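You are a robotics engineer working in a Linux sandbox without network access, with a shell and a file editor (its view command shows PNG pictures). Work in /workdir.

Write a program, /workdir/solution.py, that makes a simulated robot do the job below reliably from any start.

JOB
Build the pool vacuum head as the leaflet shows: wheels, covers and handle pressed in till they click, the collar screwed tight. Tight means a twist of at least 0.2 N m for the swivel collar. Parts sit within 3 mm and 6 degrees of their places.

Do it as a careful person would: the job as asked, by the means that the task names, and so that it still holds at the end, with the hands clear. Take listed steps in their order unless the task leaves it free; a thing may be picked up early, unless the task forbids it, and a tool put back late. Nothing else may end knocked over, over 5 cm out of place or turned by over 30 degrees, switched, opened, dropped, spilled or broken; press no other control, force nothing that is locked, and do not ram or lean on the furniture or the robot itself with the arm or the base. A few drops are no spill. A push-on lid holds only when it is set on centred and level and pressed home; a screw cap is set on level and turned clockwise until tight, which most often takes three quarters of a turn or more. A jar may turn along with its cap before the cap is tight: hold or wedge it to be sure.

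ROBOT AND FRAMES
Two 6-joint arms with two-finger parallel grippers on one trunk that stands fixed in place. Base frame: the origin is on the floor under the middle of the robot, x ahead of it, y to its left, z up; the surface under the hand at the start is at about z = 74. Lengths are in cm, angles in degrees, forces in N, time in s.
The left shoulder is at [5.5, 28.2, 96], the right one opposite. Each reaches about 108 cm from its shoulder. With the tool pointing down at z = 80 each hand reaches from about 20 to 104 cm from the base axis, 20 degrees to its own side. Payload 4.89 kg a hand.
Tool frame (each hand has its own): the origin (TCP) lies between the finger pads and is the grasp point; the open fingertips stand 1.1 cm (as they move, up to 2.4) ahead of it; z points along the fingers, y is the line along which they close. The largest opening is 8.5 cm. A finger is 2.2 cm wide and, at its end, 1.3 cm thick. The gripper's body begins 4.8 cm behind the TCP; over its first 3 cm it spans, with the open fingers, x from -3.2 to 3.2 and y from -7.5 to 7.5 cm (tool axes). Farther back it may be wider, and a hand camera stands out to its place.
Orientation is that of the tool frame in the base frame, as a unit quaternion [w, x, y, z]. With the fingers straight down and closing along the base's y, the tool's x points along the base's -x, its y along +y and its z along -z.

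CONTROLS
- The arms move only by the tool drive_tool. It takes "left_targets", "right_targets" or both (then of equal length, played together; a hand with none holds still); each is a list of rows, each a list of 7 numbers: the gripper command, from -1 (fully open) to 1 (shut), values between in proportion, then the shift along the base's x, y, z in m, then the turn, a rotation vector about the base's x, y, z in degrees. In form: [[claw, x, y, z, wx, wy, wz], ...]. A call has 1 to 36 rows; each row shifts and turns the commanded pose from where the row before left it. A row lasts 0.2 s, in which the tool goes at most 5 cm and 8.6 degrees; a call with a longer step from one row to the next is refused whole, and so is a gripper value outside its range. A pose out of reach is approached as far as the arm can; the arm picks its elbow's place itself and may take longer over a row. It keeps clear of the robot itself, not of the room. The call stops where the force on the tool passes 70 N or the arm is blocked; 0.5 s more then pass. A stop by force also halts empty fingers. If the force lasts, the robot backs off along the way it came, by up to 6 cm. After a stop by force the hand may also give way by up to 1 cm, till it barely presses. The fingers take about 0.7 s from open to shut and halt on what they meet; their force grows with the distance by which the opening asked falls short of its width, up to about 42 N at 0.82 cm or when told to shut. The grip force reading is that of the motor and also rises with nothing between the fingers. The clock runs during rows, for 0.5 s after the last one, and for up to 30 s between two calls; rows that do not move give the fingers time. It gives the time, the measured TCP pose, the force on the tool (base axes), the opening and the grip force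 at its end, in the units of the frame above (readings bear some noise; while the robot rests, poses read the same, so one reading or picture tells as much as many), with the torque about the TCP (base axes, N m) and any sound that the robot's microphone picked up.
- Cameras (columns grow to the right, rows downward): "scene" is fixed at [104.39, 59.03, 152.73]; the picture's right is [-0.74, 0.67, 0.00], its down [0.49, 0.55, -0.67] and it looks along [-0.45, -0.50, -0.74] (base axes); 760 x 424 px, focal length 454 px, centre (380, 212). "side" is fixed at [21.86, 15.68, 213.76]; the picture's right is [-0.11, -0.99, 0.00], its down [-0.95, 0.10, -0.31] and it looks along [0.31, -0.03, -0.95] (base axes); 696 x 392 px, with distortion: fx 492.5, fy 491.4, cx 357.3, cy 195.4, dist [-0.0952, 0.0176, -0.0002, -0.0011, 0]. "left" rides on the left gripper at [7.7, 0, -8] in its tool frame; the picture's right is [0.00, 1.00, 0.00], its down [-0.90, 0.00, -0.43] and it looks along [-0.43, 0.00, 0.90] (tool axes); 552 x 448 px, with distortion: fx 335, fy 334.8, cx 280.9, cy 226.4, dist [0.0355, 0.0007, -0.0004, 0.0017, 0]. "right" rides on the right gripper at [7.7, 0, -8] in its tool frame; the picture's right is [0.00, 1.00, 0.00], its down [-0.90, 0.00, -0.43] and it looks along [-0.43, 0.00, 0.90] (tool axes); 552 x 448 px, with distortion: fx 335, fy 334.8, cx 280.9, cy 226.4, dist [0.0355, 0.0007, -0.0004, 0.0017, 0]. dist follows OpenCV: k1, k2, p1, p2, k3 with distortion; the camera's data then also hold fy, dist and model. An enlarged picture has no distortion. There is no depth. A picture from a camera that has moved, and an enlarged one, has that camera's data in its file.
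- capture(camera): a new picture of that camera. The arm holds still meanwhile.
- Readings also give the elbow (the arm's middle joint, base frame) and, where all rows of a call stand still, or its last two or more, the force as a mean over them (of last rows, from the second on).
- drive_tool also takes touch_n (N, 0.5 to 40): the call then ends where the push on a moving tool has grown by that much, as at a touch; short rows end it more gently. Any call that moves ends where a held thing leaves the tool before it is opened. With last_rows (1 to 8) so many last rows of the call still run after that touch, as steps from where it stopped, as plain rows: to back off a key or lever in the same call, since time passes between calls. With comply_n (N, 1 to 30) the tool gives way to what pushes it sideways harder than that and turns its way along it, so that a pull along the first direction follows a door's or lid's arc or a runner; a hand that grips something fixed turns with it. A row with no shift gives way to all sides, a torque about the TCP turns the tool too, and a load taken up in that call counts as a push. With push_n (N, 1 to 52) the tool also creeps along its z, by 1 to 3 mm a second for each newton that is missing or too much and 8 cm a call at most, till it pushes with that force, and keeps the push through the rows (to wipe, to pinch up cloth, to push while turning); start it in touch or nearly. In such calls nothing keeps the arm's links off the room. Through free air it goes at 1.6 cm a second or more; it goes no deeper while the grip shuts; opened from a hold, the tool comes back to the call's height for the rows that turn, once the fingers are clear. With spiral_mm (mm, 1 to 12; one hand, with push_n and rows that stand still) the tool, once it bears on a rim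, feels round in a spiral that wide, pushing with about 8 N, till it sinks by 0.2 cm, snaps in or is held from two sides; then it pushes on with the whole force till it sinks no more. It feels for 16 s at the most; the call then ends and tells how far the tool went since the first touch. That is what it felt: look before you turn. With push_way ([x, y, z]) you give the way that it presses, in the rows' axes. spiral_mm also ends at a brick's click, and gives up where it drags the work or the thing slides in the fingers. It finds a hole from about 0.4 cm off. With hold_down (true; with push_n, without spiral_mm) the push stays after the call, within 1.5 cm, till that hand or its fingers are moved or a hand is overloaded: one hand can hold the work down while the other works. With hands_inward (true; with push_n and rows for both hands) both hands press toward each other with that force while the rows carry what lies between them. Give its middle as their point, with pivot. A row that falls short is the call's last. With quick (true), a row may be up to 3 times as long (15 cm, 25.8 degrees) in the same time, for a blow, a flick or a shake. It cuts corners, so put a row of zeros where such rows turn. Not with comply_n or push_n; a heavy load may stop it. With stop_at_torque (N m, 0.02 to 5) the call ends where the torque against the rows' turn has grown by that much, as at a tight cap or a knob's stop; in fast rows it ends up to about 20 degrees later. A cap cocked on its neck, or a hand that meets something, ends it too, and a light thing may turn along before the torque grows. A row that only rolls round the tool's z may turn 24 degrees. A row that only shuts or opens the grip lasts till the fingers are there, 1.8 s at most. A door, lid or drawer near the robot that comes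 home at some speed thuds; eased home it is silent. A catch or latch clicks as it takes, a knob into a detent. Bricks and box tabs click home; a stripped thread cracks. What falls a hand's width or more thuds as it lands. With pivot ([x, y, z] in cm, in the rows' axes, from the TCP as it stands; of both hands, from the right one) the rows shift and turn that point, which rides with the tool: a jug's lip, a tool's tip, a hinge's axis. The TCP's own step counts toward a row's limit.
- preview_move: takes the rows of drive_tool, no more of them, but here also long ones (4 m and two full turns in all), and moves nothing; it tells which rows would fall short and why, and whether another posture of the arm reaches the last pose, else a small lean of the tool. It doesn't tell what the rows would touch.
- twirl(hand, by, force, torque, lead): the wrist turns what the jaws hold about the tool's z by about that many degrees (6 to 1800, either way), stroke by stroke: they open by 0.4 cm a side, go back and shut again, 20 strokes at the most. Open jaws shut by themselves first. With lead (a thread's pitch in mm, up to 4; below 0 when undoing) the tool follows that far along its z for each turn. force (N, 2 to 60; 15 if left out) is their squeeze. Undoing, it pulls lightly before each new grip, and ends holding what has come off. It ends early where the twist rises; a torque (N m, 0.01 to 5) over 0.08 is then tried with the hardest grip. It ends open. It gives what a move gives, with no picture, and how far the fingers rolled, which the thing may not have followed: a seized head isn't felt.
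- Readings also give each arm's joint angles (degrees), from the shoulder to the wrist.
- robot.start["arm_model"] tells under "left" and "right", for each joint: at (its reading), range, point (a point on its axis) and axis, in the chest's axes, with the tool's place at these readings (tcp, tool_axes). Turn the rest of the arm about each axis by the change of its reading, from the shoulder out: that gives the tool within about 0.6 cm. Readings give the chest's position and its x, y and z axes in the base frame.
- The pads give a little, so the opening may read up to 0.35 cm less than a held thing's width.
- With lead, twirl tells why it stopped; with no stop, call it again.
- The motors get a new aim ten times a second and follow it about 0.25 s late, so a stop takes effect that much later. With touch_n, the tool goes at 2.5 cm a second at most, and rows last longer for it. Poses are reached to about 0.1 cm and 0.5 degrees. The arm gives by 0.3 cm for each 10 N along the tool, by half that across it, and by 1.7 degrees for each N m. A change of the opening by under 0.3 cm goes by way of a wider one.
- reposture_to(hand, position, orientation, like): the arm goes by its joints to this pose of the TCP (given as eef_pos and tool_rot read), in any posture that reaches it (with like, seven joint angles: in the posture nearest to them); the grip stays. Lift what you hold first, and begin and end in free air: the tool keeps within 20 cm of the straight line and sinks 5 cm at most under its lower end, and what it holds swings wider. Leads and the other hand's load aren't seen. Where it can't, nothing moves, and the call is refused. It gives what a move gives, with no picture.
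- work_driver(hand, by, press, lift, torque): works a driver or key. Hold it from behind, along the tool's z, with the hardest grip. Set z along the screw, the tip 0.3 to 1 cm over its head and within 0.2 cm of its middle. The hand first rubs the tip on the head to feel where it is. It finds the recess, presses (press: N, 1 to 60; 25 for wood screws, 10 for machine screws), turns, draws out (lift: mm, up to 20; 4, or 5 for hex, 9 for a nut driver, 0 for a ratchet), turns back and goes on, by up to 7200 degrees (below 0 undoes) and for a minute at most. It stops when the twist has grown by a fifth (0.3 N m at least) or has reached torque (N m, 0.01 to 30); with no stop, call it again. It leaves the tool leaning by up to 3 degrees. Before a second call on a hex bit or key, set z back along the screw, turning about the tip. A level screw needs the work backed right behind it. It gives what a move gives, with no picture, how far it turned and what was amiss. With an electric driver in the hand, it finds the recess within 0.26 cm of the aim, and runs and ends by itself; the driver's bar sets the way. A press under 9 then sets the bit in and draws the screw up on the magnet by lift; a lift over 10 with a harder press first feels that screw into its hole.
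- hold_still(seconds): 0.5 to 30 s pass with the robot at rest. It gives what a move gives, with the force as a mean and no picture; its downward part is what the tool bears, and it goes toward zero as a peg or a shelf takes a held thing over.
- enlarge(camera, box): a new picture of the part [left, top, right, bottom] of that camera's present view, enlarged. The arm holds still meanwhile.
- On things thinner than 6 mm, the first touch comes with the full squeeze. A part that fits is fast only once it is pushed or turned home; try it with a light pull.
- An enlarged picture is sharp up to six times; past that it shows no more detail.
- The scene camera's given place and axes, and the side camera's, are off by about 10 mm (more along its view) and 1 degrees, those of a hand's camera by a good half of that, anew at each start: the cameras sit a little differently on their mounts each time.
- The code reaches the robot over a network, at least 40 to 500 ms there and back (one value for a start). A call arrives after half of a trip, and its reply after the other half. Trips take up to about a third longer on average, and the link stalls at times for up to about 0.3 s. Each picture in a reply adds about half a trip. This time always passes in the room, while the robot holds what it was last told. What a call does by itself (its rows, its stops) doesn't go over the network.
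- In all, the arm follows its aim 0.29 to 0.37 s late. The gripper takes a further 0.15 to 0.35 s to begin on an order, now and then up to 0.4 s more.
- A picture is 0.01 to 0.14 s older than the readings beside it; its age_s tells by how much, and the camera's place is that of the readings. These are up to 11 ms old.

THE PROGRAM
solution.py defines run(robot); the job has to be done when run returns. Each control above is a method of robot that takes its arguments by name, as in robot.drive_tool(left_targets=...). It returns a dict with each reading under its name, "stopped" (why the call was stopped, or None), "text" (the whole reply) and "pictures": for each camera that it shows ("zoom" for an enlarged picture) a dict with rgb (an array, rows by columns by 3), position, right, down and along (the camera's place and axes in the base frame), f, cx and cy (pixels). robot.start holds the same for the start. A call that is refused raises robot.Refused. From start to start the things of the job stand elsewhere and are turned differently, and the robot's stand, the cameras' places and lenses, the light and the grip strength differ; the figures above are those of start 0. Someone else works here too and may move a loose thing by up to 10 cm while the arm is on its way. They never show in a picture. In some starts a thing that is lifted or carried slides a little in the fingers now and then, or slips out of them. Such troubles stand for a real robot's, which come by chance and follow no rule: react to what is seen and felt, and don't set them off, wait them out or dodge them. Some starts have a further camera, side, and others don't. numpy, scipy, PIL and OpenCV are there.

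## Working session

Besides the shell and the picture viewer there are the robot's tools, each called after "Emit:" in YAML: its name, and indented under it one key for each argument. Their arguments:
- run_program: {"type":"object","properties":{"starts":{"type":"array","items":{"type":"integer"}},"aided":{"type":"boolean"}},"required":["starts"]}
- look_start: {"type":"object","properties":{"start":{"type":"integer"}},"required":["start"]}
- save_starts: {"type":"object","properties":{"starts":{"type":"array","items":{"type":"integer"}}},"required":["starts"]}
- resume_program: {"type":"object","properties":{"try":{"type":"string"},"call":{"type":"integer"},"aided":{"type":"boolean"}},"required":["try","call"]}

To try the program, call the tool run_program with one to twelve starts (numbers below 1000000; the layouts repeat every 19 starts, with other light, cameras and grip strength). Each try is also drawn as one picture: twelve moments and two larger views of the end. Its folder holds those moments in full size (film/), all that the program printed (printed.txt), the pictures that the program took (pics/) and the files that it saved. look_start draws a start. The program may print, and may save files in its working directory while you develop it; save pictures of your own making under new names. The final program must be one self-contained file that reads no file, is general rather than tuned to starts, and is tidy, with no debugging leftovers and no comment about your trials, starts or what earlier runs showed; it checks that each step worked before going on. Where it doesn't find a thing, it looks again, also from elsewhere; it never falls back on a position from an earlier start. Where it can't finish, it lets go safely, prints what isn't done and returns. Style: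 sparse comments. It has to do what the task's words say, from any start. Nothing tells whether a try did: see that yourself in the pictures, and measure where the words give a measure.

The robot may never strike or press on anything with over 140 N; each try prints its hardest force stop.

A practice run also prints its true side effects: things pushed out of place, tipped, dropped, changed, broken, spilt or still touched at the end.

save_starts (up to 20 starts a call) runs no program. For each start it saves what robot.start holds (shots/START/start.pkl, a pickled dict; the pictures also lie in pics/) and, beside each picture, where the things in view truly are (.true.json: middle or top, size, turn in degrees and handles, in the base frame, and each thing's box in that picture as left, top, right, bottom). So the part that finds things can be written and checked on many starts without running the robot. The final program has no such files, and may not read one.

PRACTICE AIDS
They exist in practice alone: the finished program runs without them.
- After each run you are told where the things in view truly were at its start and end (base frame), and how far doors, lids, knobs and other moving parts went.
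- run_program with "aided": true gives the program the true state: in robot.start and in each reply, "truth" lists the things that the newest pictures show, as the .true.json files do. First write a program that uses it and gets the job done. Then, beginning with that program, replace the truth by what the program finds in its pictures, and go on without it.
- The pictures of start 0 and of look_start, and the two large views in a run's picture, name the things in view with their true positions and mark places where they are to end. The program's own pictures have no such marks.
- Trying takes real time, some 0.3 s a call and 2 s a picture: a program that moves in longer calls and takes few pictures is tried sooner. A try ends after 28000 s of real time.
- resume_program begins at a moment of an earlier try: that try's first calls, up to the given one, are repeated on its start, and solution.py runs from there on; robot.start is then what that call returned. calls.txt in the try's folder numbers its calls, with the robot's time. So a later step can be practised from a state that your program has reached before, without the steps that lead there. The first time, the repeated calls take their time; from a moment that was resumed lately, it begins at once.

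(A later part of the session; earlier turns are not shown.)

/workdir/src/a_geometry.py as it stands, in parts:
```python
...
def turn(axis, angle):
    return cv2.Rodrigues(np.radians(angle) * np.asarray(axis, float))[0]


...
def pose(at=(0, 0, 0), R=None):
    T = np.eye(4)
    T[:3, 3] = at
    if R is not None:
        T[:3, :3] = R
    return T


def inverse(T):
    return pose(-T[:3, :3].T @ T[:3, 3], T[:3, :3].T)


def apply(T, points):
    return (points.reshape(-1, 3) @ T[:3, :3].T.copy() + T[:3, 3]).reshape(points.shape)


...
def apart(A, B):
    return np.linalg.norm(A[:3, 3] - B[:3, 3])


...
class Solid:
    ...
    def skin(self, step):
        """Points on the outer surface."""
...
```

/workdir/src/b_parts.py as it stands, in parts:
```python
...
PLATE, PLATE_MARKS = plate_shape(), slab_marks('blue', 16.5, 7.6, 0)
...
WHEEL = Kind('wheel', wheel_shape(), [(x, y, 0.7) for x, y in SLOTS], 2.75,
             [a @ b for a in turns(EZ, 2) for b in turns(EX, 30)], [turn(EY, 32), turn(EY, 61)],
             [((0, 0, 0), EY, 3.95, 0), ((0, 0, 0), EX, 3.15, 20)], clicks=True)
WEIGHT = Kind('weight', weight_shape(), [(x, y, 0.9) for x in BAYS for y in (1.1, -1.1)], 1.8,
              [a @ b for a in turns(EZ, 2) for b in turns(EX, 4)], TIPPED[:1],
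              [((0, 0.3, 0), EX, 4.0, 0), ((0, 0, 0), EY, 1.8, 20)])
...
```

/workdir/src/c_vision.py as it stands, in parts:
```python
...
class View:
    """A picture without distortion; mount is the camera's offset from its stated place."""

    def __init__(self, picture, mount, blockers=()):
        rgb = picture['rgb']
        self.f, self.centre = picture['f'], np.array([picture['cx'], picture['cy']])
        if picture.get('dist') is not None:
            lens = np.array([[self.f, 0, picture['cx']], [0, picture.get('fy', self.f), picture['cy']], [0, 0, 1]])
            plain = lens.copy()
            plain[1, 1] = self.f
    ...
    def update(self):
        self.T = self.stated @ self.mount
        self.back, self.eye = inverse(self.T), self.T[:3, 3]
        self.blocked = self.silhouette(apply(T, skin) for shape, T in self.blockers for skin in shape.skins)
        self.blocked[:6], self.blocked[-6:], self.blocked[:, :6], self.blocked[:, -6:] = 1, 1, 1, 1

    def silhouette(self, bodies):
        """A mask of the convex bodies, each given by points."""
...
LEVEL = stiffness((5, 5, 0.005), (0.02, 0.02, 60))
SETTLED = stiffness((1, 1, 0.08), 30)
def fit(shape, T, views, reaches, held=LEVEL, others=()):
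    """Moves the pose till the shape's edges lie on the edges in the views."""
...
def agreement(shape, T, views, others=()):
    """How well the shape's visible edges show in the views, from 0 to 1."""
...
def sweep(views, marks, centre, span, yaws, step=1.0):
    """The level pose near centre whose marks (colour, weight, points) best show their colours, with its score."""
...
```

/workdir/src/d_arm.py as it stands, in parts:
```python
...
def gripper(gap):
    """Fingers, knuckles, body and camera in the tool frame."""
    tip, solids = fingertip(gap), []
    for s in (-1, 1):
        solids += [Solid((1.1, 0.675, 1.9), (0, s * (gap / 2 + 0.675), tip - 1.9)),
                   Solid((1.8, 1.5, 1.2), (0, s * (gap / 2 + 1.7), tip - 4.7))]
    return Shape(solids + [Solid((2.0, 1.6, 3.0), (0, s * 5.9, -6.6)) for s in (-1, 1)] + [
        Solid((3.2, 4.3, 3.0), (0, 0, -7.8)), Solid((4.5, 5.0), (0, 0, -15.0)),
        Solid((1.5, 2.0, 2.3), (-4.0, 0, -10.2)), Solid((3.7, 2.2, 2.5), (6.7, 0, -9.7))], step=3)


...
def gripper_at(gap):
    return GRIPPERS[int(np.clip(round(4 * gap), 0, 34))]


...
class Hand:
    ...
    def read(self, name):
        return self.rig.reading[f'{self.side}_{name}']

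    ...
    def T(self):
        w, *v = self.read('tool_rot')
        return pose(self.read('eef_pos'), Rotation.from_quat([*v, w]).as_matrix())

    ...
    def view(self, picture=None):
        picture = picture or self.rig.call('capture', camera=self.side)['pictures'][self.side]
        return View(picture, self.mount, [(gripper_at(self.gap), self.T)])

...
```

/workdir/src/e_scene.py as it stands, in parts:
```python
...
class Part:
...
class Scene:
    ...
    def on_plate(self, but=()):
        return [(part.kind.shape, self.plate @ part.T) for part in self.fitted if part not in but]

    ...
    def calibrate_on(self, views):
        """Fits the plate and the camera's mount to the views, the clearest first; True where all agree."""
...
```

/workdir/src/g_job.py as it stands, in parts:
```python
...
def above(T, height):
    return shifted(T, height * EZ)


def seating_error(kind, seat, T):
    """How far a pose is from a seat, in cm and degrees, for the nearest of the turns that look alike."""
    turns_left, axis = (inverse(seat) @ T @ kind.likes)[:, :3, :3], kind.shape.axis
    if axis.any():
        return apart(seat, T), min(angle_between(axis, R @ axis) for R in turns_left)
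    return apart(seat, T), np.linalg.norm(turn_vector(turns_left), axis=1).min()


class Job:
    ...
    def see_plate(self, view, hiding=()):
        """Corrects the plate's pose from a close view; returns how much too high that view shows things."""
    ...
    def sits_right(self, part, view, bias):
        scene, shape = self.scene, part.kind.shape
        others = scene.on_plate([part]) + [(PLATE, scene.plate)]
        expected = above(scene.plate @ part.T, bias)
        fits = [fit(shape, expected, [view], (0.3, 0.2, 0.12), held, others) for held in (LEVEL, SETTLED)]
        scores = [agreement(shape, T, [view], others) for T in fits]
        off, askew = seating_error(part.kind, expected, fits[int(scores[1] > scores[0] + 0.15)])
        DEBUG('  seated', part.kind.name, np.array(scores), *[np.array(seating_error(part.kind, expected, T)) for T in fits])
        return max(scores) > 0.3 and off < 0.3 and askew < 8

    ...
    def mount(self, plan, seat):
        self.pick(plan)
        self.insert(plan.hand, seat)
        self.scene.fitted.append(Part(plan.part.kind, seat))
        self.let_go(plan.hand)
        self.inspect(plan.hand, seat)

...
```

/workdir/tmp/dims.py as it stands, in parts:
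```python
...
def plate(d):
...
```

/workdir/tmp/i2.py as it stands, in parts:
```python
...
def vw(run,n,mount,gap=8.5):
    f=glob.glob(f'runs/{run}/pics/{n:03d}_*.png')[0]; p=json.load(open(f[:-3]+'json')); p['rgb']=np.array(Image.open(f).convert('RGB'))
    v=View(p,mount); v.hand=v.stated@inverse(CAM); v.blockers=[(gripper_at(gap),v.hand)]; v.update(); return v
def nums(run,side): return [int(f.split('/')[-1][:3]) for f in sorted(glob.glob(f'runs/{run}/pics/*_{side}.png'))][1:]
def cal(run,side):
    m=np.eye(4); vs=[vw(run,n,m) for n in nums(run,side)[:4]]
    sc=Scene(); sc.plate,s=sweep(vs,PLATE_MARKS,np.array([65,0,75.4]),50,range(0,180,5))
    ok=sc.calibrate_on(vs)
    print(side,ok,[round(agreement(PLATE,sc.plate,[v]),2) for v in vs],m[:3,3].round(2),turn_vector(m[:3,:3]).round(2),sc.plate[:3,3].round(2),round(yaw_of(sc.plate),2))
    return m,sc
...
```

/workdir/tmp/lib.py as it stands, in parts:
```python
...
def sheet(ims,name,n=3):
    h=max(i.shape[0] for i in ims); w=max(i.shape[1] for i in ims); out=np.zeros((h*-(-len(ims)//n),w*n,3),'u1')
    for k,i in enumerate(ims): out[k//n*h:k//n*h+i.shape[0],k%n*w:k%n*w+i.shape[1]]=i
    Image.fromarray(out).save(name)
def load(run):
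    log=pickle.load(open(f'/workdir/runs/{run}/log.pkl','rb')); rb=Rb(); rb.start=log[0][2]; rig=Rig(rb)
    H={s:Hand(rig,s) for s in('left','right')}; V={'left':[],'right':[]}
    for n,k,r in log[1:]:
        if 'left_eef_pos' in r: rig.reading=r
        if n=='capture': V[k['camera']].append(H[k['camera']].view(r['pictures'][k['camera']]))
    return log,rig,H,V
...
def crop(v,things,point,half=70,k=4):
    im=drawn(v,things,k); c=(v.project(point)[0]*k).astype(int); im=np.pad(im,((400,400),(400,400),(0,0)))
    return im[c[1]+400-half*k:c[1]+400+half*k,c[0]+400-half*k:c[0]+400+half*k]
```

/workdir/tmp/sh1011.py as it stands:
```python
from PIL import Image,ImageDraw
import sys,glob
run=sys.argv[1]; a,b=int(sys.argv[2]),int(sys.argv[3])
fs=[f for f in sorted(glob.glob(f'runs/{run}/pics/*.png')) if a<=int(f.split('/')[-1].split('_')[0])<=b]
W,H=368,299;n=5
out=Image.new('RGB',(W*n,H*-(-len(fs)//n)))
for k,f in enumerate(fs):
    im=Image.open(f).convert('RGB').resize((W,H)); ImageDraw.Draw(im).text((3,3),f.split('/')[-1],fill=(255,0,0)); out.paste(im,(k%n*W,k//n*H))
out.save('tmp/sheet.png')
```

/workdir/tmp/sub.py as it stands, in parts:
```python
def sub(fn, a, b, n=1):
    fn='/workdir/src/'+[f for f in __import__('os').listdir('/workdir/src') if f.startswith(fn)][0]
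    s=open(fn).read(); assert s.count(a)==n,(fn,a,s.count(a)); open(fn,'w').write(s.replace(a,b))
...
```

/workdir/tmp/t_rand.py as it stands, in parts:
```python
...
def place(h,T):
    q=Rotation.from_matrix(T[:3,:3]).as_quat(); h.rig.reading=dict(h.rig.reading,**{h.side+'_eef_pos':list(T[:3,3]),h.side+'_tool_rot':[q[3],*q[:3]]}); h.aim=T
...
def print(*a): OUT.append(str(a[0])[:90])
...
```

View /workdir/tmp/sheet.png

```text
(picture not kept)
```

```bash
cd /workdir && grep -n "blockers" src/*.py && cat tmp/sub.py tmp/build.sh && python3 - <<'E'
import pickle,glob,numpy as np
ms={}
for f in sorted(glob.glob('runs/01[0-6]_*/state.pkl')):
    try: st=pickle.load(open(f,'rb'))
    except Exception as e: continue
    for s in('left','right'): ms[f.split('/')[1].split('_')[1],s]=st['hands'][s]['mount'][:3,3]
a=np.array(list(ms.values())); print(len(a),a.std(0).round(2),a.min(0).round(2),a.max(0).round(2)); print(np.sort(a[:,2]).round(2))
E
for s in 1007 1014 1015 1025; do echo == $s; cat runs/017_start$s/printed.txt; done
```

```text
src/c_vision.py:8:    def __init__(self, picture, mount, blockers=()):
src/c_vision.py:23:        self.blockers = list(blockers)
src/c_vision.py:29:        self.blocked = self.silhouette(apply(T, skin) for shape, T in self.blockers for skin in shape.skins)
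def sub(fn, a, b, n=1):
    fn='/workdir/src/'+[f for f in __import__('os').listdir('/workdir/src') if f.startswith(fn)][0]
    s=open(fn).read(); assert s.count(a)==n,(fn,a,s.count(a)); open(fn,'w').write(s.replace(a,b))
def between(fn, a, b, new):
    fn='/workdir/src/'+[f for f in __import__('os').listdir('/workdir/src') if f.startswith(fn)][0]
    s=open(fn).read(); i=s.index(a); j=s.index(b,i) if b else len(s); open(fn,'w').write(s[:i]+new+s[j:])
#!/bin/bash
cd /workdir
if [ "$1" = final ]; then cat src/[a-g]_*.py | grep -v '^ *DEBUG(' > solution.py; else cat src/[a-g]_*.py tmp/dev.py $@ > solution.py; fi
python3 -m py_compile solution.py && wc -l solution.py; rm -rf __pycache__
62 [0.39 0.32 0.7 ] [-1.5  -0.72 -1.25] [0.63 0.74 1.75]
[-1.25 -1.08 -1.06 -1.05 -1.03 -0.97 -0.91 -0.91 -0.83 -0.78 -0.75 -0.74
 -0.74 -0.73 -0.56 -0.54 -0.51 -0.37 -0.33 -0.25 -0.25 -0.25 -0.23 -0.17
 -0.16 -0.13 -0.12 -0.08  0.01  0.03  0.05  0.1   0.1   0.18  0.2   0.23
  0.26  0.27  0.27  0.31  0.35  0.36  0.37  0.39  0.43  0.48  0.5   0.55
  0.55  0.56  0.57  0.61  0.64  0.69  0.87  0.93  0.94  1.05  1.14  1.17
  1.74  1.75]
== 1007
fitting the wheel: the fingers did not close on it
The vacuum head is built.
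== 1014
fitting the wheel: the fingers did not close on it
fitting the weight: the weight does not sit right
The vacuum head is built.
== 1015
fitting the weight: the fingers did not close on it
fitting the weight: the weight does not sit right
fitting the weight: the weight does not sit right
The vacuum head is built.
== 1025
fitting the wheel: the left hand did not get through: stopped in row 22 (left hand): the held thing left the tool; the commanded pose is now the measured one
fitting the wheel: the right hand did not get through: stopped in row 19 (right hand): the held thing left the tool; the commanded pose is now the measured one
fitting the wheel: the fingers have no room round it
fitting the wheel: the handle slipped out
fitting the wheel: it is not where it was
fitting the weight: the right hand did not get through: stopped in row 9 (right hand): the held thing left the tool; the commanded pose is now the measured one
The vacuum head is built.
```

```bash
cd /workdir && cp -r src tmp/src_v1 && python3 - <<'E'
exec(open('tmp/sub.py').read())
sub('c_','''    """A picture without distortion; mount is the camera's offset from its stated place."""''','''    """A picture without distortion; mount is the camera's offset from its stated place, blockers are in the way."""''')
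sub('c_','self.blockers = list(blockers)','self.blockers = blockers')
sub('c_','self.silhouette(apply(T, skin) for shape, T in self.blockers for skin in shape.skins)','self.silhouette(self.blockers)')
sub('d_','"""Fingers, knuckles, body and camera in the tool frame."""','"""Fingers, knuckles, body and, last, the camera, in the tool frame."""')
sub('d_','''        return View(picture, self.mount, [(gripper_at(self.gap), self.T)])''','''        *in_sight, _ = gripper_at(self.gap).skins
        return View(picture, self.mount, [apply(self.T, skin) for skin in in_sight])''')
E
grep -n "View(" src/*.py tmp/dev.py
sed -i 's/v.blockers=\[(gripper_at(gap),v.hand)\]/v.blockers=[apply(v.hand,s) for s in gripper_at(gap).skins[:-1]]/' tmp/i2.py
python3 tmp/i2.py
cat > tmp/i4.py <<'E'
exec(open('tmp/i2.py').read().split("if __name__")[0])
# blocked share and whether the middle stays free for big offsets
v=vw('017_start1011',50,np.eye(4),5.75); rng=np.random.default_rng(0); worst=0
for gap in (0,2.7,4,6,8.5):
    sh=[]
    for k in range(300):
        v.mount[:]=pose(rng.uniform(-1,1,3)*[1.6,1.6,3],turn(rng.normal(size=3),.8))
        v.blockers=[apply(v.hand,s) for s in gripper_at(gap).skins[:-1]]; v.update(); sh.append((v.blocked.mean(),v.blocked[6:150,6:-6].mean()))
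    print(gap,np.min(sh,0).round(2),np.max(sh,0).round(2))
E
python3 tmp/i4.py
```

```text
src/d_arm.py:182:        return View(picture, self.mount, [apply(self.T, skin) for skin in in_sight])
src/g_job.py:80:        self.spot_plate([hand.view(pictures[hand.side]) for hand in self.hands] + [View(pictures['scene'], np.eye(4))])
src/g_job.py:110:            self.spot_plate([views[-1], View(picture, np.eye(4))])
calibrated 4 [75.64  8.03 75.43] -88.72 [-0.04  0.16 -1.56] [0.77 0.77 0.68 0.77]
left True [0.77, 0.77, 0.68, 0.77] [-0.04  0.16 -1.56] [-0.17 -0.13 -0.64] [75.64  8.03 75.43] -88.72
calibrated 4 [75.55  8.06 75.42] -88.77 [-0.03  0.37 -1.15] [0.77 0.75 0.64 0.77]
right True [0.77, 0.75, 0.64, 0.77] [-0.03  0.37 -1.15] [ 0.06 -0.12  0.02] [75.55  8.06 75.42] -88.77
50 [91.82 23.55 85.79] 0.0
    0.77 [91.72 23.65 76.03] agr 0.61 like 0.61
66 [73.42 50.9  85.9 ] 0.3
    0.77 [73.24 50.91 76.03] agr 0.54 like 0.54
83 [93.47 33.37 85.76] 0.1
    0.75 [93.77 33.49 76.03] agr 0.54 like 0.54
95 [75.86 28.95 85.84] 0.3
    0.77 [75.61 29.01 76.03] agr 0.52 like 0.52
106 [75.87 28.86 85.96] 0.2
    0.77 [75.63 29.02 76.03] agr 0.53 like 0.52
0 [0.1 0. ] [0.44 0.  ]
2.7 [0.11 0.  ] [0.44 0.  ]
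4 [0.11 0.  ] [0.44 0.  ]
6 [0.11 0.  ] [0.44 0.  ]
8.5 [0.09 0.  ] [0.43 0.  ]
```

View /workdir/tmp/sheet.png

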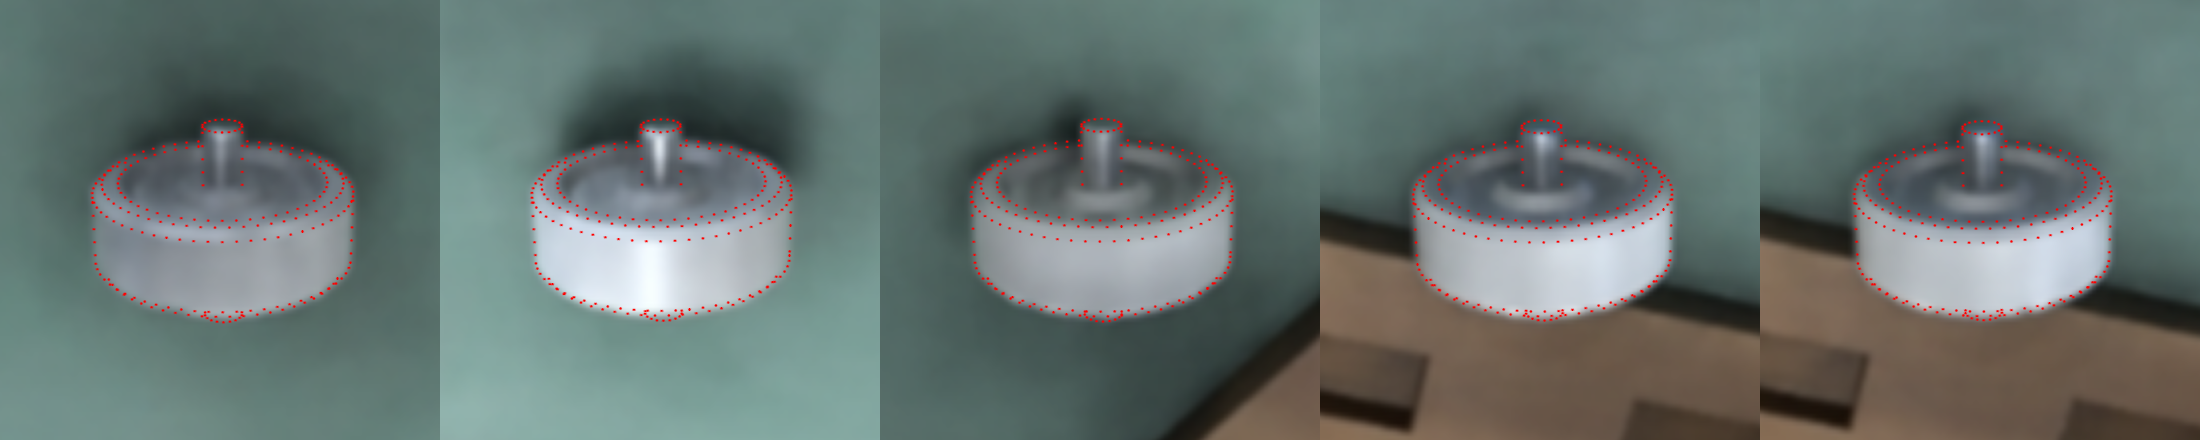

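```bash
cd /workdir && cat > tmp/i5.py <<'E'
exec(open('tmp/i2.py').read().split("if __name__")[0])
DEBUG=lambda *a:None
from multiprocessing import Pool
def one(a):
    run,side,k=a; rng=np.random.default_rng(hash((run[-2:],k))%1000+k+int(run[-4:]))
    m=np.eye(4); vs=[vw(run,n,m) for n in nums(run,side)[:4]]
    sc=Scene(); sc.plate,s=sweep(vs,PLATE_MARKS,np.array([65,0,75.4]),50,range(0,180,5)); p0=sc.plate.copy()
    ok0=sc.calibrate_on(vs); true=m.copy(); P=sc.plate.copy()
    want=pose([rng.normal()*.7,rng.normal()*.7,(-2.6,2.6)[k]],turn(rng.normal(size=3),.7))
    m[:]=np.eye(4)
    for v in vs: v.stated=v.stated@true@inverse(want); v.update()
    sc.plate=p0; ok=sc.calibrate_on(vs)
    return run,side,ok0,true[:3,3].round(2),'|',want[:3,3].round(1),ok,round(apart(m,want),2),round(apart(sc.plate,P),2)
jobs=[(r.split('/')[1],s,k) for r in sorted(glob.glob('runs/017_*')) for s in('left','right') for k in(0,1)]
cv2.setNumThreads(1)
with Pool(os.cpu_count()) as p:
    for r in p.imap(one,jobs): print(*r)
E
nproc; OMP_NUM_THREADS=1 timeout 560 python3 tmp/i5.py
```

```text
2
017_start1007 left True [-0.68  0.48 -0.37] | [ 0.3  0.1 -2.6] True 0.01 0.0
017_start1007 left True [-0.68  0.48 -0.37] | [ 0.8 -0.5  2.6] True 0.01 0.0
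017_start1007 right True [ 0.23 -0.15  1.  ] | [ 0.3  0.1 -2.6] True 0.01 0.0
017_start1007 right True [ 0.23 -0.15  1.  ] | [ 0.8 -0.5  2.6] True 0.0 0.0
017_start1010 left True [-0.15  1.   -0.54] | [ 0.8  0.2 -2.6] True 0.01 0.0
017_start1010 left True [-0.15  1.   -0.54] | [0.4 0.6 2.6] True 0.02 0.0
017_start1010 right True [-0.24  0.35  0.09] | [ 0.8  0.2 -2.6] True 0.0 0.0
017_start1010 right True [-0.24  0.35  0.09] | [0.4 0.6 2.6] True 0.01 0.0
017_start1011 left True [-0.04  0.16 -1.56] | [-0.4 -0.7 -2.6] True 0.0 0.0
017_start1011 left True [-0.04  0.16 -1.56] | [0.6 1.5 2.6] True 0.01 0.0
017_start1011 right True [-0.03  0.37 -1.15] | [-0.4 -0.7 -2.6] True 0.01 0.0
017_start1011 right True [-0.03  0.37 -1.15] | [0.6 1.5 2.6] True 0.01 0.0
017_start1014 left True [ 0.19  0.51 -0.61] | [-0.6  0.2 -2.6] True 0.0 0.0
017_start1014 left True [ 0.19  0.51 -0.61] | [ 0.5 -0.6  2.6] True 0.01 0.0
017_start1014 right True [ 0.49 -0.14 -0.4 ] | [-0.6  0.2 -2.6] True 0.0 0.0
017_start1014 right True [ 0.49 -0.14 -0.4 ] | [ 0.5 -0.6  2.6] True 0.01 0.0
017_start1015 left True [ 0.5  -0.36  0.06] | [ 0.3  0.2 -2.6] True 0.0 0.0
017_start1015 left True [ 0.5  -0.36  0.06] | [0.8 0.1 2.6] True 0.01 0.0
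017_start1015 right True [0.39 0.19 0.14] | [ 0.3  0.2 -2.6] True 0.0 0.0
017_start1015 right True [0.39 0.19 0.14] | [0.8 0.1 2.6] True 0.02 0.0
017_start1017 left True [-0.39 -0.27  0.49] | [-0.4 -1.  -2.6] True 0.0 0.0
017_start1017 left True [-0.39 -0.27  0.49] | [-0.9  1.   2.6] True 0.0 0.0
017_start1017 right True [ 0.13  0.06 -0.59] | [-0.4 -1.  -2.6] True 0.0 0.0
017_start1017 right True [ 0.13  0.06 -0.59] | [-0.9  1.   2.6] True 0.0 0.0
017_start1018 left True [-0.03 -0.43 -0.86] | [-0.   0.8 -2.6] True 0.01 0.0
017_start1018 left True [-0.03 -0.43 -0.86] | [0.2 0.1 2.6] True 0.01 0.0
017_start1018 right True [-0.35  0.05  0.5 ] | [-0.   0.8 -2.6] True 0.0 0.0
017_start1018 right True [-0.35  0.05  0.5 ] | [0.2 0.1 2.6] True 0.01 0.0
017_start1019 left True [-0.17 -0.12  0.96] | [-0.  -0.3 -2.6] True 0.01 0.0
017_start1019 left True [-0.17 -0.12  0.96] | [-0.3  0.3  2.6] True 0.01 0.0
017_start1019 right True [0.31 0.38 0.22] | [-0.  -0.3 -2.6] True 0.0 0.0
017_start1019 right True [0.31 0.38 0.22] | [-0.3  0.3  2.6] True 0.0 0.0
017_start1020 left True [-0.02  0.14  1.04] | [-0.6  0.2 -2.6] True 0.01 0.0
017_start1020 left True [-0.02  0.14  1.04] | [0.5 0.6 2.6] True 0.01 0.0
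017_start1020 right True [-0.14  0.31  1.1 ] | [-0.6  0.2 -2.6] True 0.01 0.0
017_start1020 right True [-0.14  0.31  1.1 ] | [0.5 0.6 2.6] True 0.0 0.0
017_start1025 left True [-0.18  0.57 -0.63] | [-0.8  1.  -2.6] True 0.0 0.0
017_start1025 left True [-0.18  0.57 -0.63] | [-0.4  0.1  2.6] True 0.01 0.0
017_start1025 right True [-0.15 -0.41  0.22] | [-0.8  1.  -2.6] True 0.01 0.0
017_start1025 right True [-0.15 -0.41  0.22] | [-0.4  0.1  2.6] True 0.01 0.0
```

```bash
cd /workdir && ls runs/017_start1015/pics/*.png | sed 's/.*\///' | tr '\n' ' '; python3 tmp/sh1011.py 017_start1015 105 215
```

```text
000_left.png 000_right.png 000_scene.png 000_side.png 004_left.png 006_left.png 009_left.png 011_left.png 015_left.png 017_left.png 020_left.png 022_left.png 026_right.png 028_right.png 031_right.png 033_right.png 037_right.png 039_right.png 042_right.png 044_right.png 047_right.png 053_right.png 060_right.png 063_right.png 069_right.png 075_right.png 079_left.png 085_left.png 092_left.png 094_left.png 100_left.png 106_left.png 110_right.png 118_right.png 120_right.png 122_right.png 125_right.png 130_right.png 136_right.png 138_right.png 144_right.png 150_right.png 152_right.png 158_right.png 163_right.png 166_right.png 171_right.png 178_right.png 183_right.png 189_right.png 191_right.png 196_right.png 202_right.png 204_right.png 209_right.png 215_right.png 217_right.png 223_right.png 228_right.png 230_right.png 236_right.png 241_right.png 243_right.png 249_right.png 254_right.png 256_right.png 261_right.png 267_right.png 269_right.png 275_right.png 283_right.png 285_right.png 287_right.png 290_left.png 296_left.png 301_left.png 
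```

View /workdir/tmp/sheet.png

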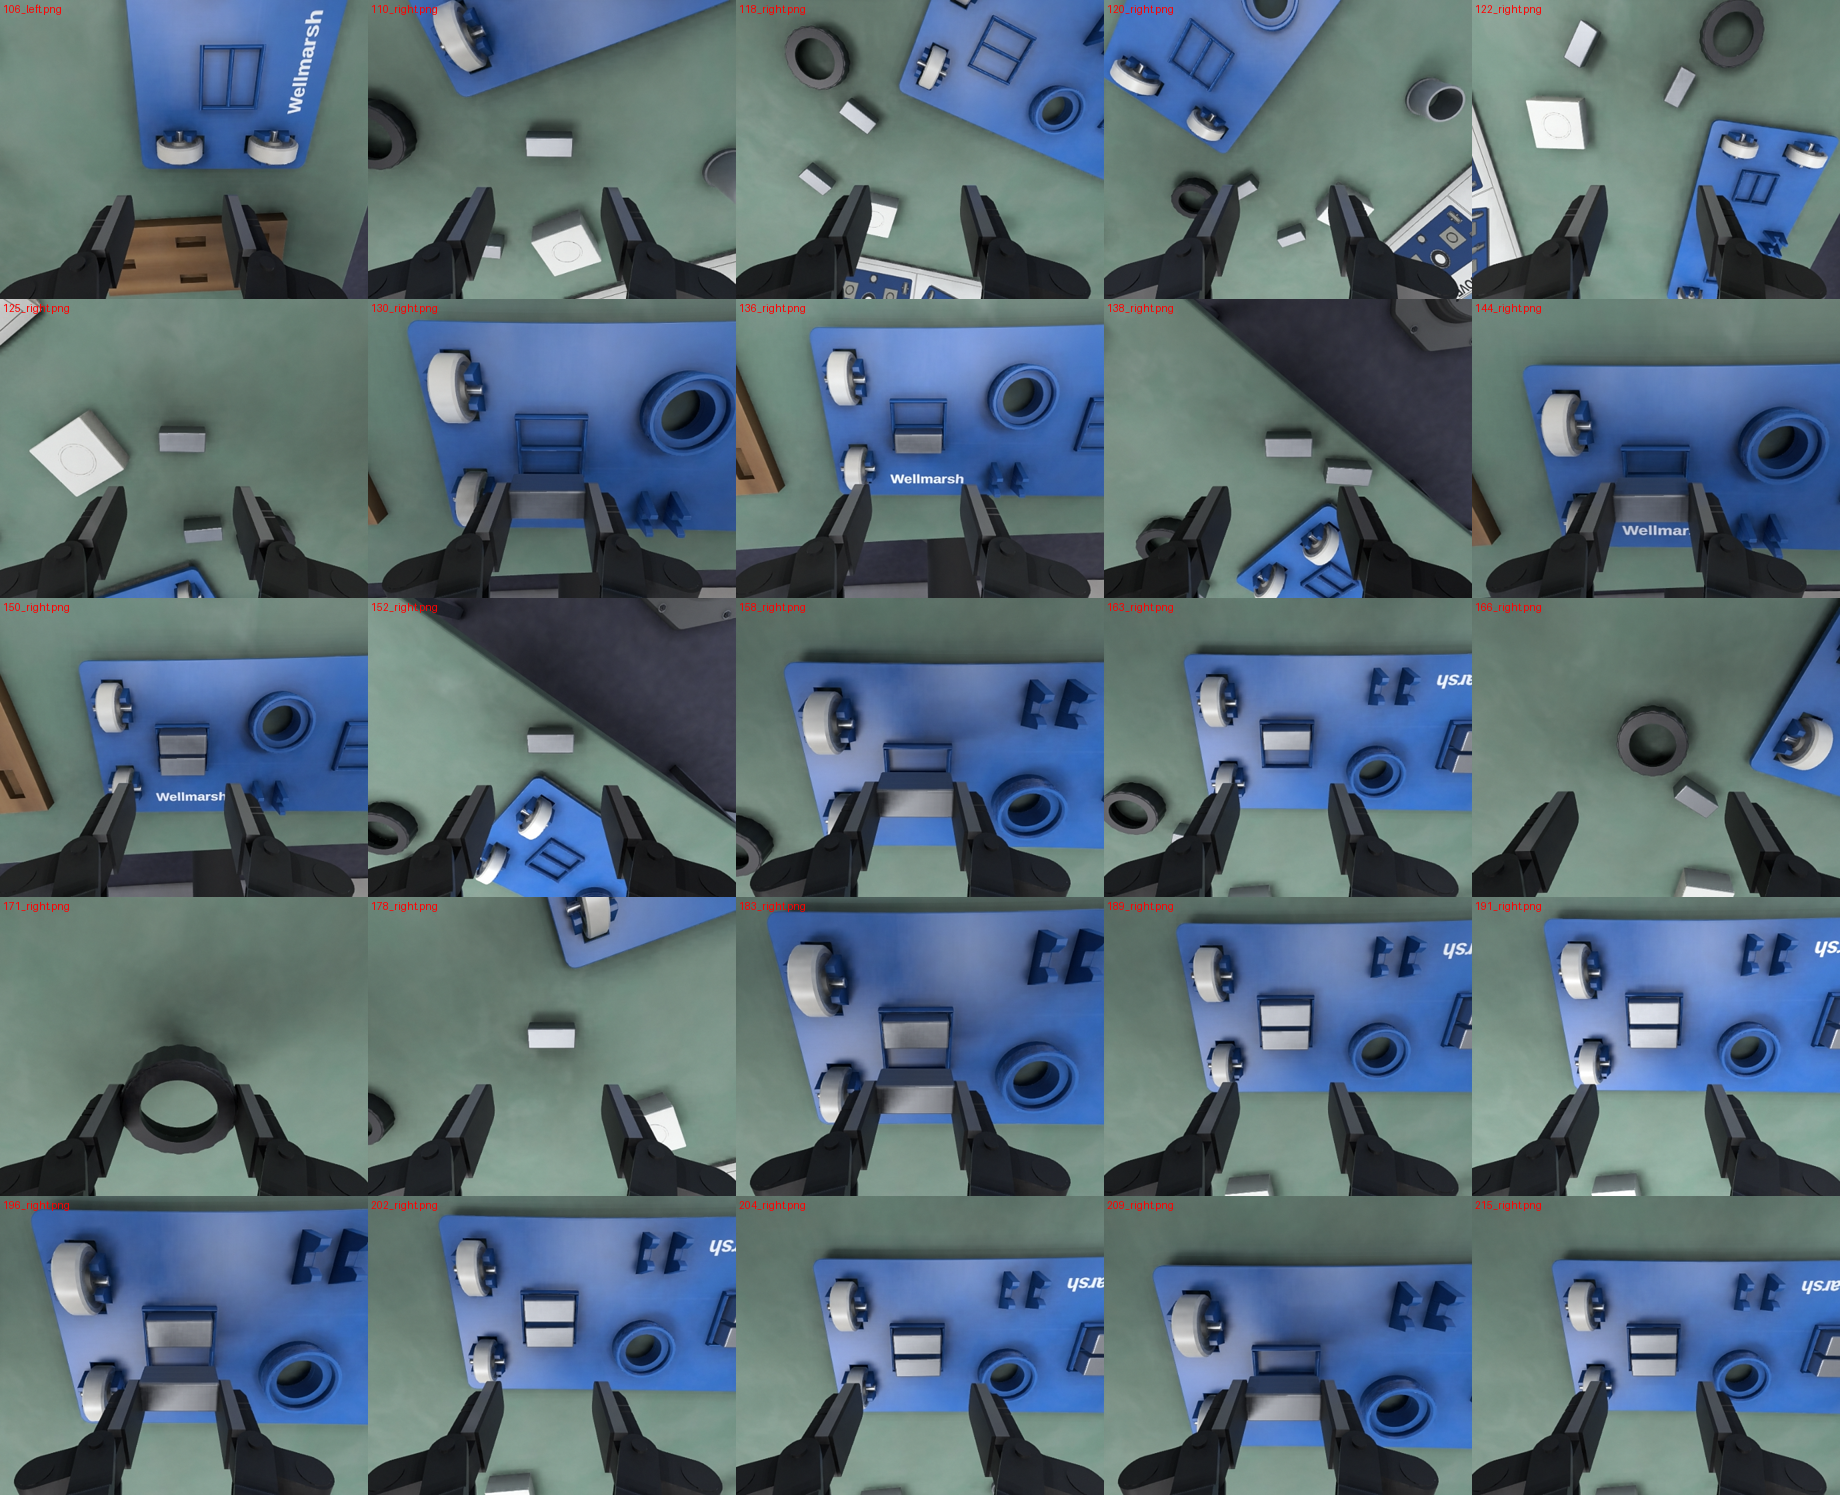

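```bash
cd /workdir && cat > tmp/i6.py <<'E'
exec(open('tmp/i2.py').read().split("if __name__")[0])
run='017_start1015'
m,sc=cal(run,'right')
job=Job.__new__(Job); job.scene=sc
sc.fitted=[Part(WHEEL,s) for s in WHEEL.seats]+[Part(WEIGHT,s) for s in WEIGHT.seats]
ims=[]
for n in (150,189,202,215):
    v=vw(run,n,m,4.9); bias=job.see_plate(v); th=[]
    for p in sorted(sc.fitted[4:],key=lambda p:apart(sc.plate@p.T,v.hand))[:2]:
        shape=p.kind.shape; others=sc.on_plate([p])+[(PLATE,sc.plate)]; ex=above(sc.plate@p.T,bias)
        fits=[fit(shape,ex,[v],(.3,.2,.12),h,others) for h in (LEVEL,SETTLED)]
        print(n,round(bias,2),p.T[:3,3],[(round(agreement(shape,T,[v],others),2),np.round(seating_error(p.kind,ex,T),2),(inverse(ex)@T)[:3,3].round(2)) for T in fits],'ex',round(agreement(shape,ex,[v],others),2),job.sits_right(p,v,bias))
        th.append((shape,fits[0]))
    ims.append(crop(v,th,th[0][1][:3,3],68,4))
sheet(ims,'tmp/sheet.png',4)
E
python3 tmp/i6.py
```

```text
calibrated 4 [68.74 -2.73 75.42] -93.83 [0.39 0.19 0.14] [0.8  0.78 0.68 0.79]
right True [0.8, 0.78, 0.68, 0.79] [0.39 0.19 0.14] [ 0.54  0.08 -0.  ] [68.74 -2.73 75.42] -93.83
  plate 0.82 [-0.02  0.01  0.03] 0.09
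  seated weight [0.7  0.74] [0.07 0.06] [0.09 2.94]
150 0.03 [-8.3  1.1  0.9] [(0.7, array([0.07, 0.06]), array([ 0.07, -0.02, -0.  ])), (0.74, array([0.09, 2.94]), array([ 0.09,  0.  , -0.01]))] ex 0.61 True
  seated weight [0.67 0.67] [0.04 0.01] [0.07 3.45]
150 0.03 [-8.3 -1.1  0.9] [(0.67, array([0.04, 0.01]), array([ 0.01,  0.04, -0.  ])), (0.67, array([0.07, 3.45]), array([ 0.05,  0.05, -0.  ]))] ex 0.6 True
  plate 0.8 [ 0.07 -0.01  0.02] -0.03
  seated weight [0.48 0.64] [0.02 0.53] [0.12 8.56]
189 0.02 [8.3 1.1 0.9] [(0.48, array([0.02, 0.53]), array([ 0.02,  0.01, -0.  ])), (0.64, array([0.12, 8.56]), array([-0.01, -0.12, -0.01]))] ex 0.47 False
  seated weight [0.49 0.64] [0.02 0.15] [0.08 9.57]
189 0.02 [ 8.3 -1.1  0.9] [(0.49, array([0.02, 0.15]), array([-0.  ,  0.02, -0.  ])), (0.64, array([0.08, 9.57]), array([-0.07, -0.05, -0.01]))] ex 0.49 True
  plate 0.8 [ 0.02 -0.01  0.03] 0.01
  seated weight [0.58 0.67] [0.1  1.21] [0.1  9.01]
202 0.03 [8.3 1.1 0.9] [(0.58, array([0.1 , 1.21]), array([-0.05,  0.09, -0.  ])), (0.67, array([0.1 , 9.01]), array([-0.1 , -0.02, -0.01]))] ex 0.45 True
  seated weight [0.46 0.65] [0.02 0.44] [0.09 9.93]
202 0.03 [ 8.3 -1.1  0.9] [(0.46, array([0.02, 0.44]), array([-0.01,  0.02, -0.  ])), (0.65, array([0.09, 9.93]), array([-0.07, -0.05, -0.01]))] ex 0.44 False
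  plate 0.78 [ 0.   -0.02  0.01] 0.06
  seated weight [0.62 0.65] [0.04 1.52] [0.11 7.49]
215 0.01 [ 8.3 -1.1  0.9] [(0.62, array([0.04, 1.52]), array([-0.04, -0.01, -0.  ])), (0.65, array([0.11, 7.49]), array([-0.07, -0.08, -0.  ]))] ex 0.61 True
  seated weight [0.52 0.66] [0.06 1.23] [0.1  8.51]
215 0.01 [8.3 1.1 0.9] [(0.52, array([0.06, 1.23]), array([-0.02,  0.05, -0.  ])), (0.66, array([0.1 , 8.51]), array([-0.1 , -0.02, -0.  ]))] ex 0.47 True
```

View /workdir/tmp/sheet.png

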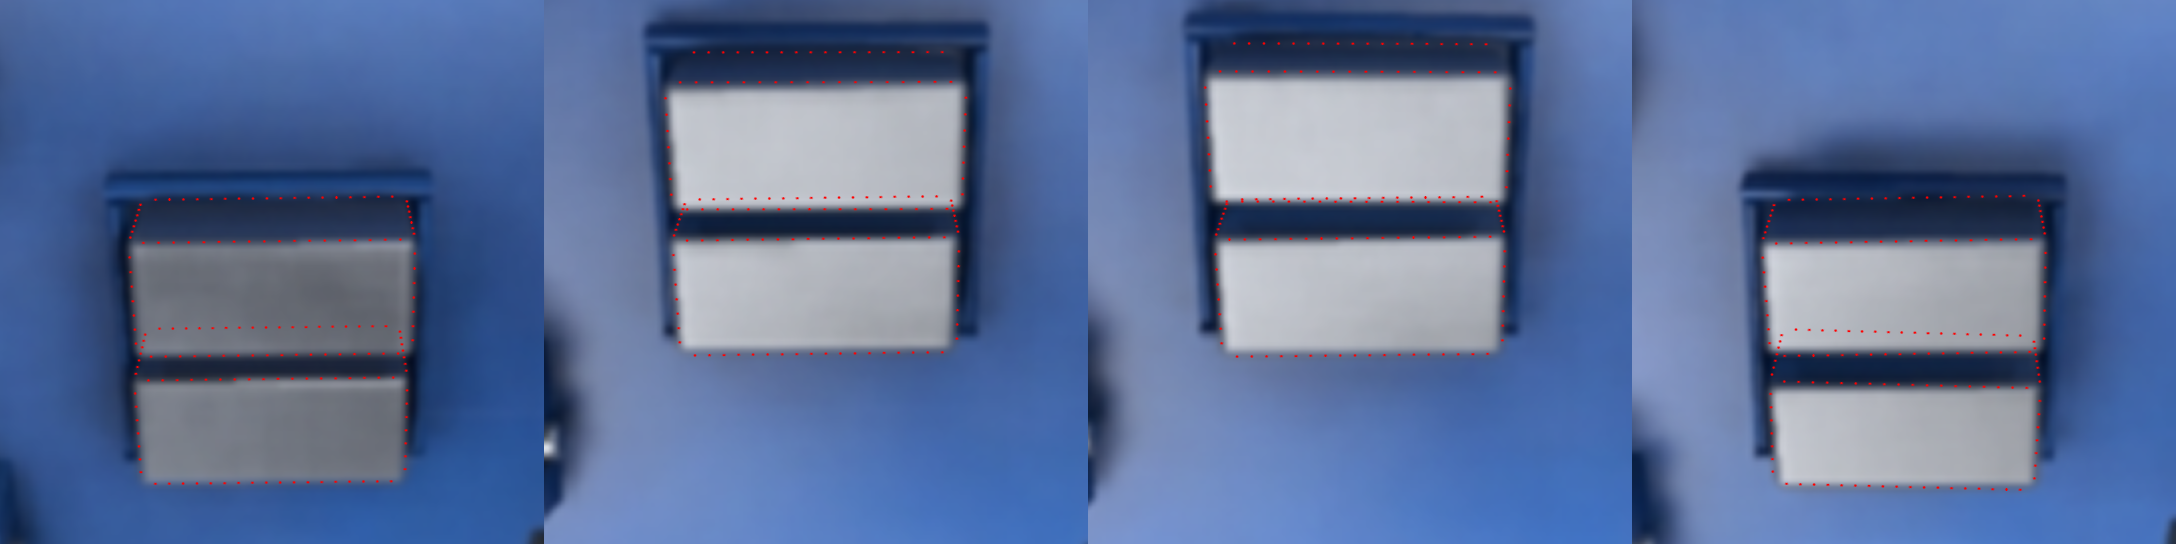

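```bash
cd /workdir && grep -n "seated" src/*.py; python3 - <<'E'
import glob,re,numpy as np
D={}
for f in sorted(glob.glob('runs/01[0-6]_*/debug.txt')):
    for l in open(f):
        if 'seated' in l:
            k=l.split('seated')[1].split()[0]; n=[float(x) for x in re.findall(r'-?\d+\.?\d*(?:e-?\d+)?',l.split(k,1)[1])]
            if len(n)==6: D.setdefault(k,[]).append((f.split('/')[1],n))
for k,v in D.items():
    a=np.array([n for _,n in v]); print(k,len(a),'level score min',a[:,0].min(),'gain pct',np.percentile(a[:,1]-a[:,0],[50,90,99,100]).round(2),'tilt pct',np.percentile(a[:,5],[50,90,99,100]).round(1),'off',a[:,2].max(),a[:,4].max())
    for r,n in v:
        if n[1]-n[0]>.11 or n[0]<.4: print('    ',r,n)
E
```

```text
src/g_job.py:230:        DEBUG('  seated', part.kind.name, np.array(scores), *[np.array(seating_error(part.kind, expected, T)) for T in fits])
weight 200 level score min 0.49 gain pct [0.02 0.08 0.14 0.17] tilt pct [ 5.4  8.2 10.7 14.8] off 0.13 0.25
     014_start14 [0.52, 0.66, 0.03, 0.44, 0.09, 8.53]
     014_start14 [0.5, 0.67, 0.02, 0.5, 0.11, 9.67]
     014_start15 [0.63, 0.77, 0.09, 0.55, 0.12, 4.04]
     014_start16 [0.53, 0.65, 0.04, 0.29, 0.13, 7.56]
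     014_start6 [0.49, 0.62, 0.06, 0.43, 0.13, 10.66]
     016_start25 [0.65, 0.77, 0.04, 0.13, 0.1, 4.32]
     016_start36 [0.51, 0.64, 0.03, 0.86, 0.14, 8.3]
swivel 34 level score min 0.65 gain pct [0.01 0.02 0.03 0.03] tilt pct [0.2 0.4 0.7 0.7] off 0.12 0.11
collar 60 level score min 0.48 gain pct [0.01 0.02 0.02 0.02] tilt pct [0.9 2.  2.7 3. ] off 0.1 0.14
```

```bash
cd /workdir && python3 - <<'E'
exec(open('tmp/sub.py').read())
sub('g_','''        return max(scores) > 0.3 and off < 0.3 and askew < 8''','''        one_side_up = np.radians(askew) * np.ptp(shape.skin[:, 1])
        return max(scores) > 0.3 and off < 0.3 and one_side_up < 0.4''')
E
python3 tmp/i6.py | grep -E "True|False" | cut -c1-30,150-; cat tmp/dev.py; tmp/build.sh; python3 -c "print([(s,s%19) for s in (2001,2002,2003,2004,2005,2006,2007,2008,2009,2010)])"
```

```text
right True [0.8, 0.78, 0.68, 0
150 0.03 [-8.3  1.1  0.9] [(0.61 True
150 0.03 [-8.3 -1.1  0.9] [(0..6 True
189 0.02 [8.3 1.1 0.9] [(0.48, True
189 0.02 [ 8.3 -1.1  0.9] [(0..49 True
202 0.03 [8.3 1.1 0.9] [(0.58, True
202 0.03 [ 8.3 -1.1  0.9] [(0..44 True
215 0.01 [ 8.3 -1.1  0.9] [(0..61 True
215 0.01 [8.3 1.1 0.9] [(0.52, True


import pickle as _pickle, time as _time, traceback as _traceback
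np.set_printoptions(suppress=True, linewidth=200, legacy='1.25')
_OUT = []
def DEBUG(*a):
    _OUT.append(' '.join(str(np.round(x, 2) if isinstance(x, (np.ndarray, float, np.floating)) else x) for x in a))
_print = print
def print(*a):
    import sys
    if sys.exc_info()[0] not in (None, Trouble): DEBUG(_traceback.format_exc()[-900:]); _print('EXCEPTION')
    DEBUG('!!', *a, 'call', len(_LOG)); _print(*a)
_run = run
class _Logged:
    def __init__(s, robot):
        s._r = robot; s.start = robot.start; s.Refused = robot.Refused; s.log = [('start', {}, robot.start)]
    def __getattr__(s, name):
        f = getattr(s._r, name)
        def g(**k):
            try: r = f(**k)
            except s.Refused as e:
                s.log.append((name, k, {'refused': str(e)})); raise
            s.log.append((name, k, r)); return r
        return g
_Job_init = Job.__init__
def _init(self, robot):
    _Job_init(self, robot); globals()['_JOB'] = self
Job.__init__ = _init
def run(robot):
    w = _Logged(robot); t0 = _time.process_time(); w0 = _time.time()
    globals()['_LOG'] = w.log
    try: _run(w)
    except BaseException: print(_traceback.format_exc()[-900:])
    finally:
        _pickle.dump(w.log, open('log.pkl', 'wb'))
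        j = _JOB; sc = j.scene
        _pickle.dump(dict(plate=sc.plate, top=sc.top, fixtures=[('LEAFLET' if s is LEAFLET else 'HOLDER', T, p) for s, T, p in sc.fixtures],
            loose=[(p.kind.name, p.T) for p in sc.loose], fitted=[(p.kind.name, p.T) for p in sc.fitted], mover=j.rig.mover and j.rig.mover.side,
            hands={h.side: dict(mount=h.mount, opening=h.opening, aim=h.aim, width=h.width, part=h.part and (h.part.kind.name, h.part.T)) for h in j.hands}), open('state.pkl', 'wb'))
        open('debug.txt', 'w').write('\n'.join(_OUT) + '\n')
        _print('calls', len(w.log), 'cpu %.0f' % (_time.process_time() - t0), 'wall %.0f' % (_time.time() - w0), 't', j.rig.reading['t'])
1796 solution.py
[(2001, 6), (2002, 7), (2003, 8), (2004, 9), (2005, 10), (2006, 11), (2007, 12), (2008, 13), (2009, 14), (2010, 15)]
```

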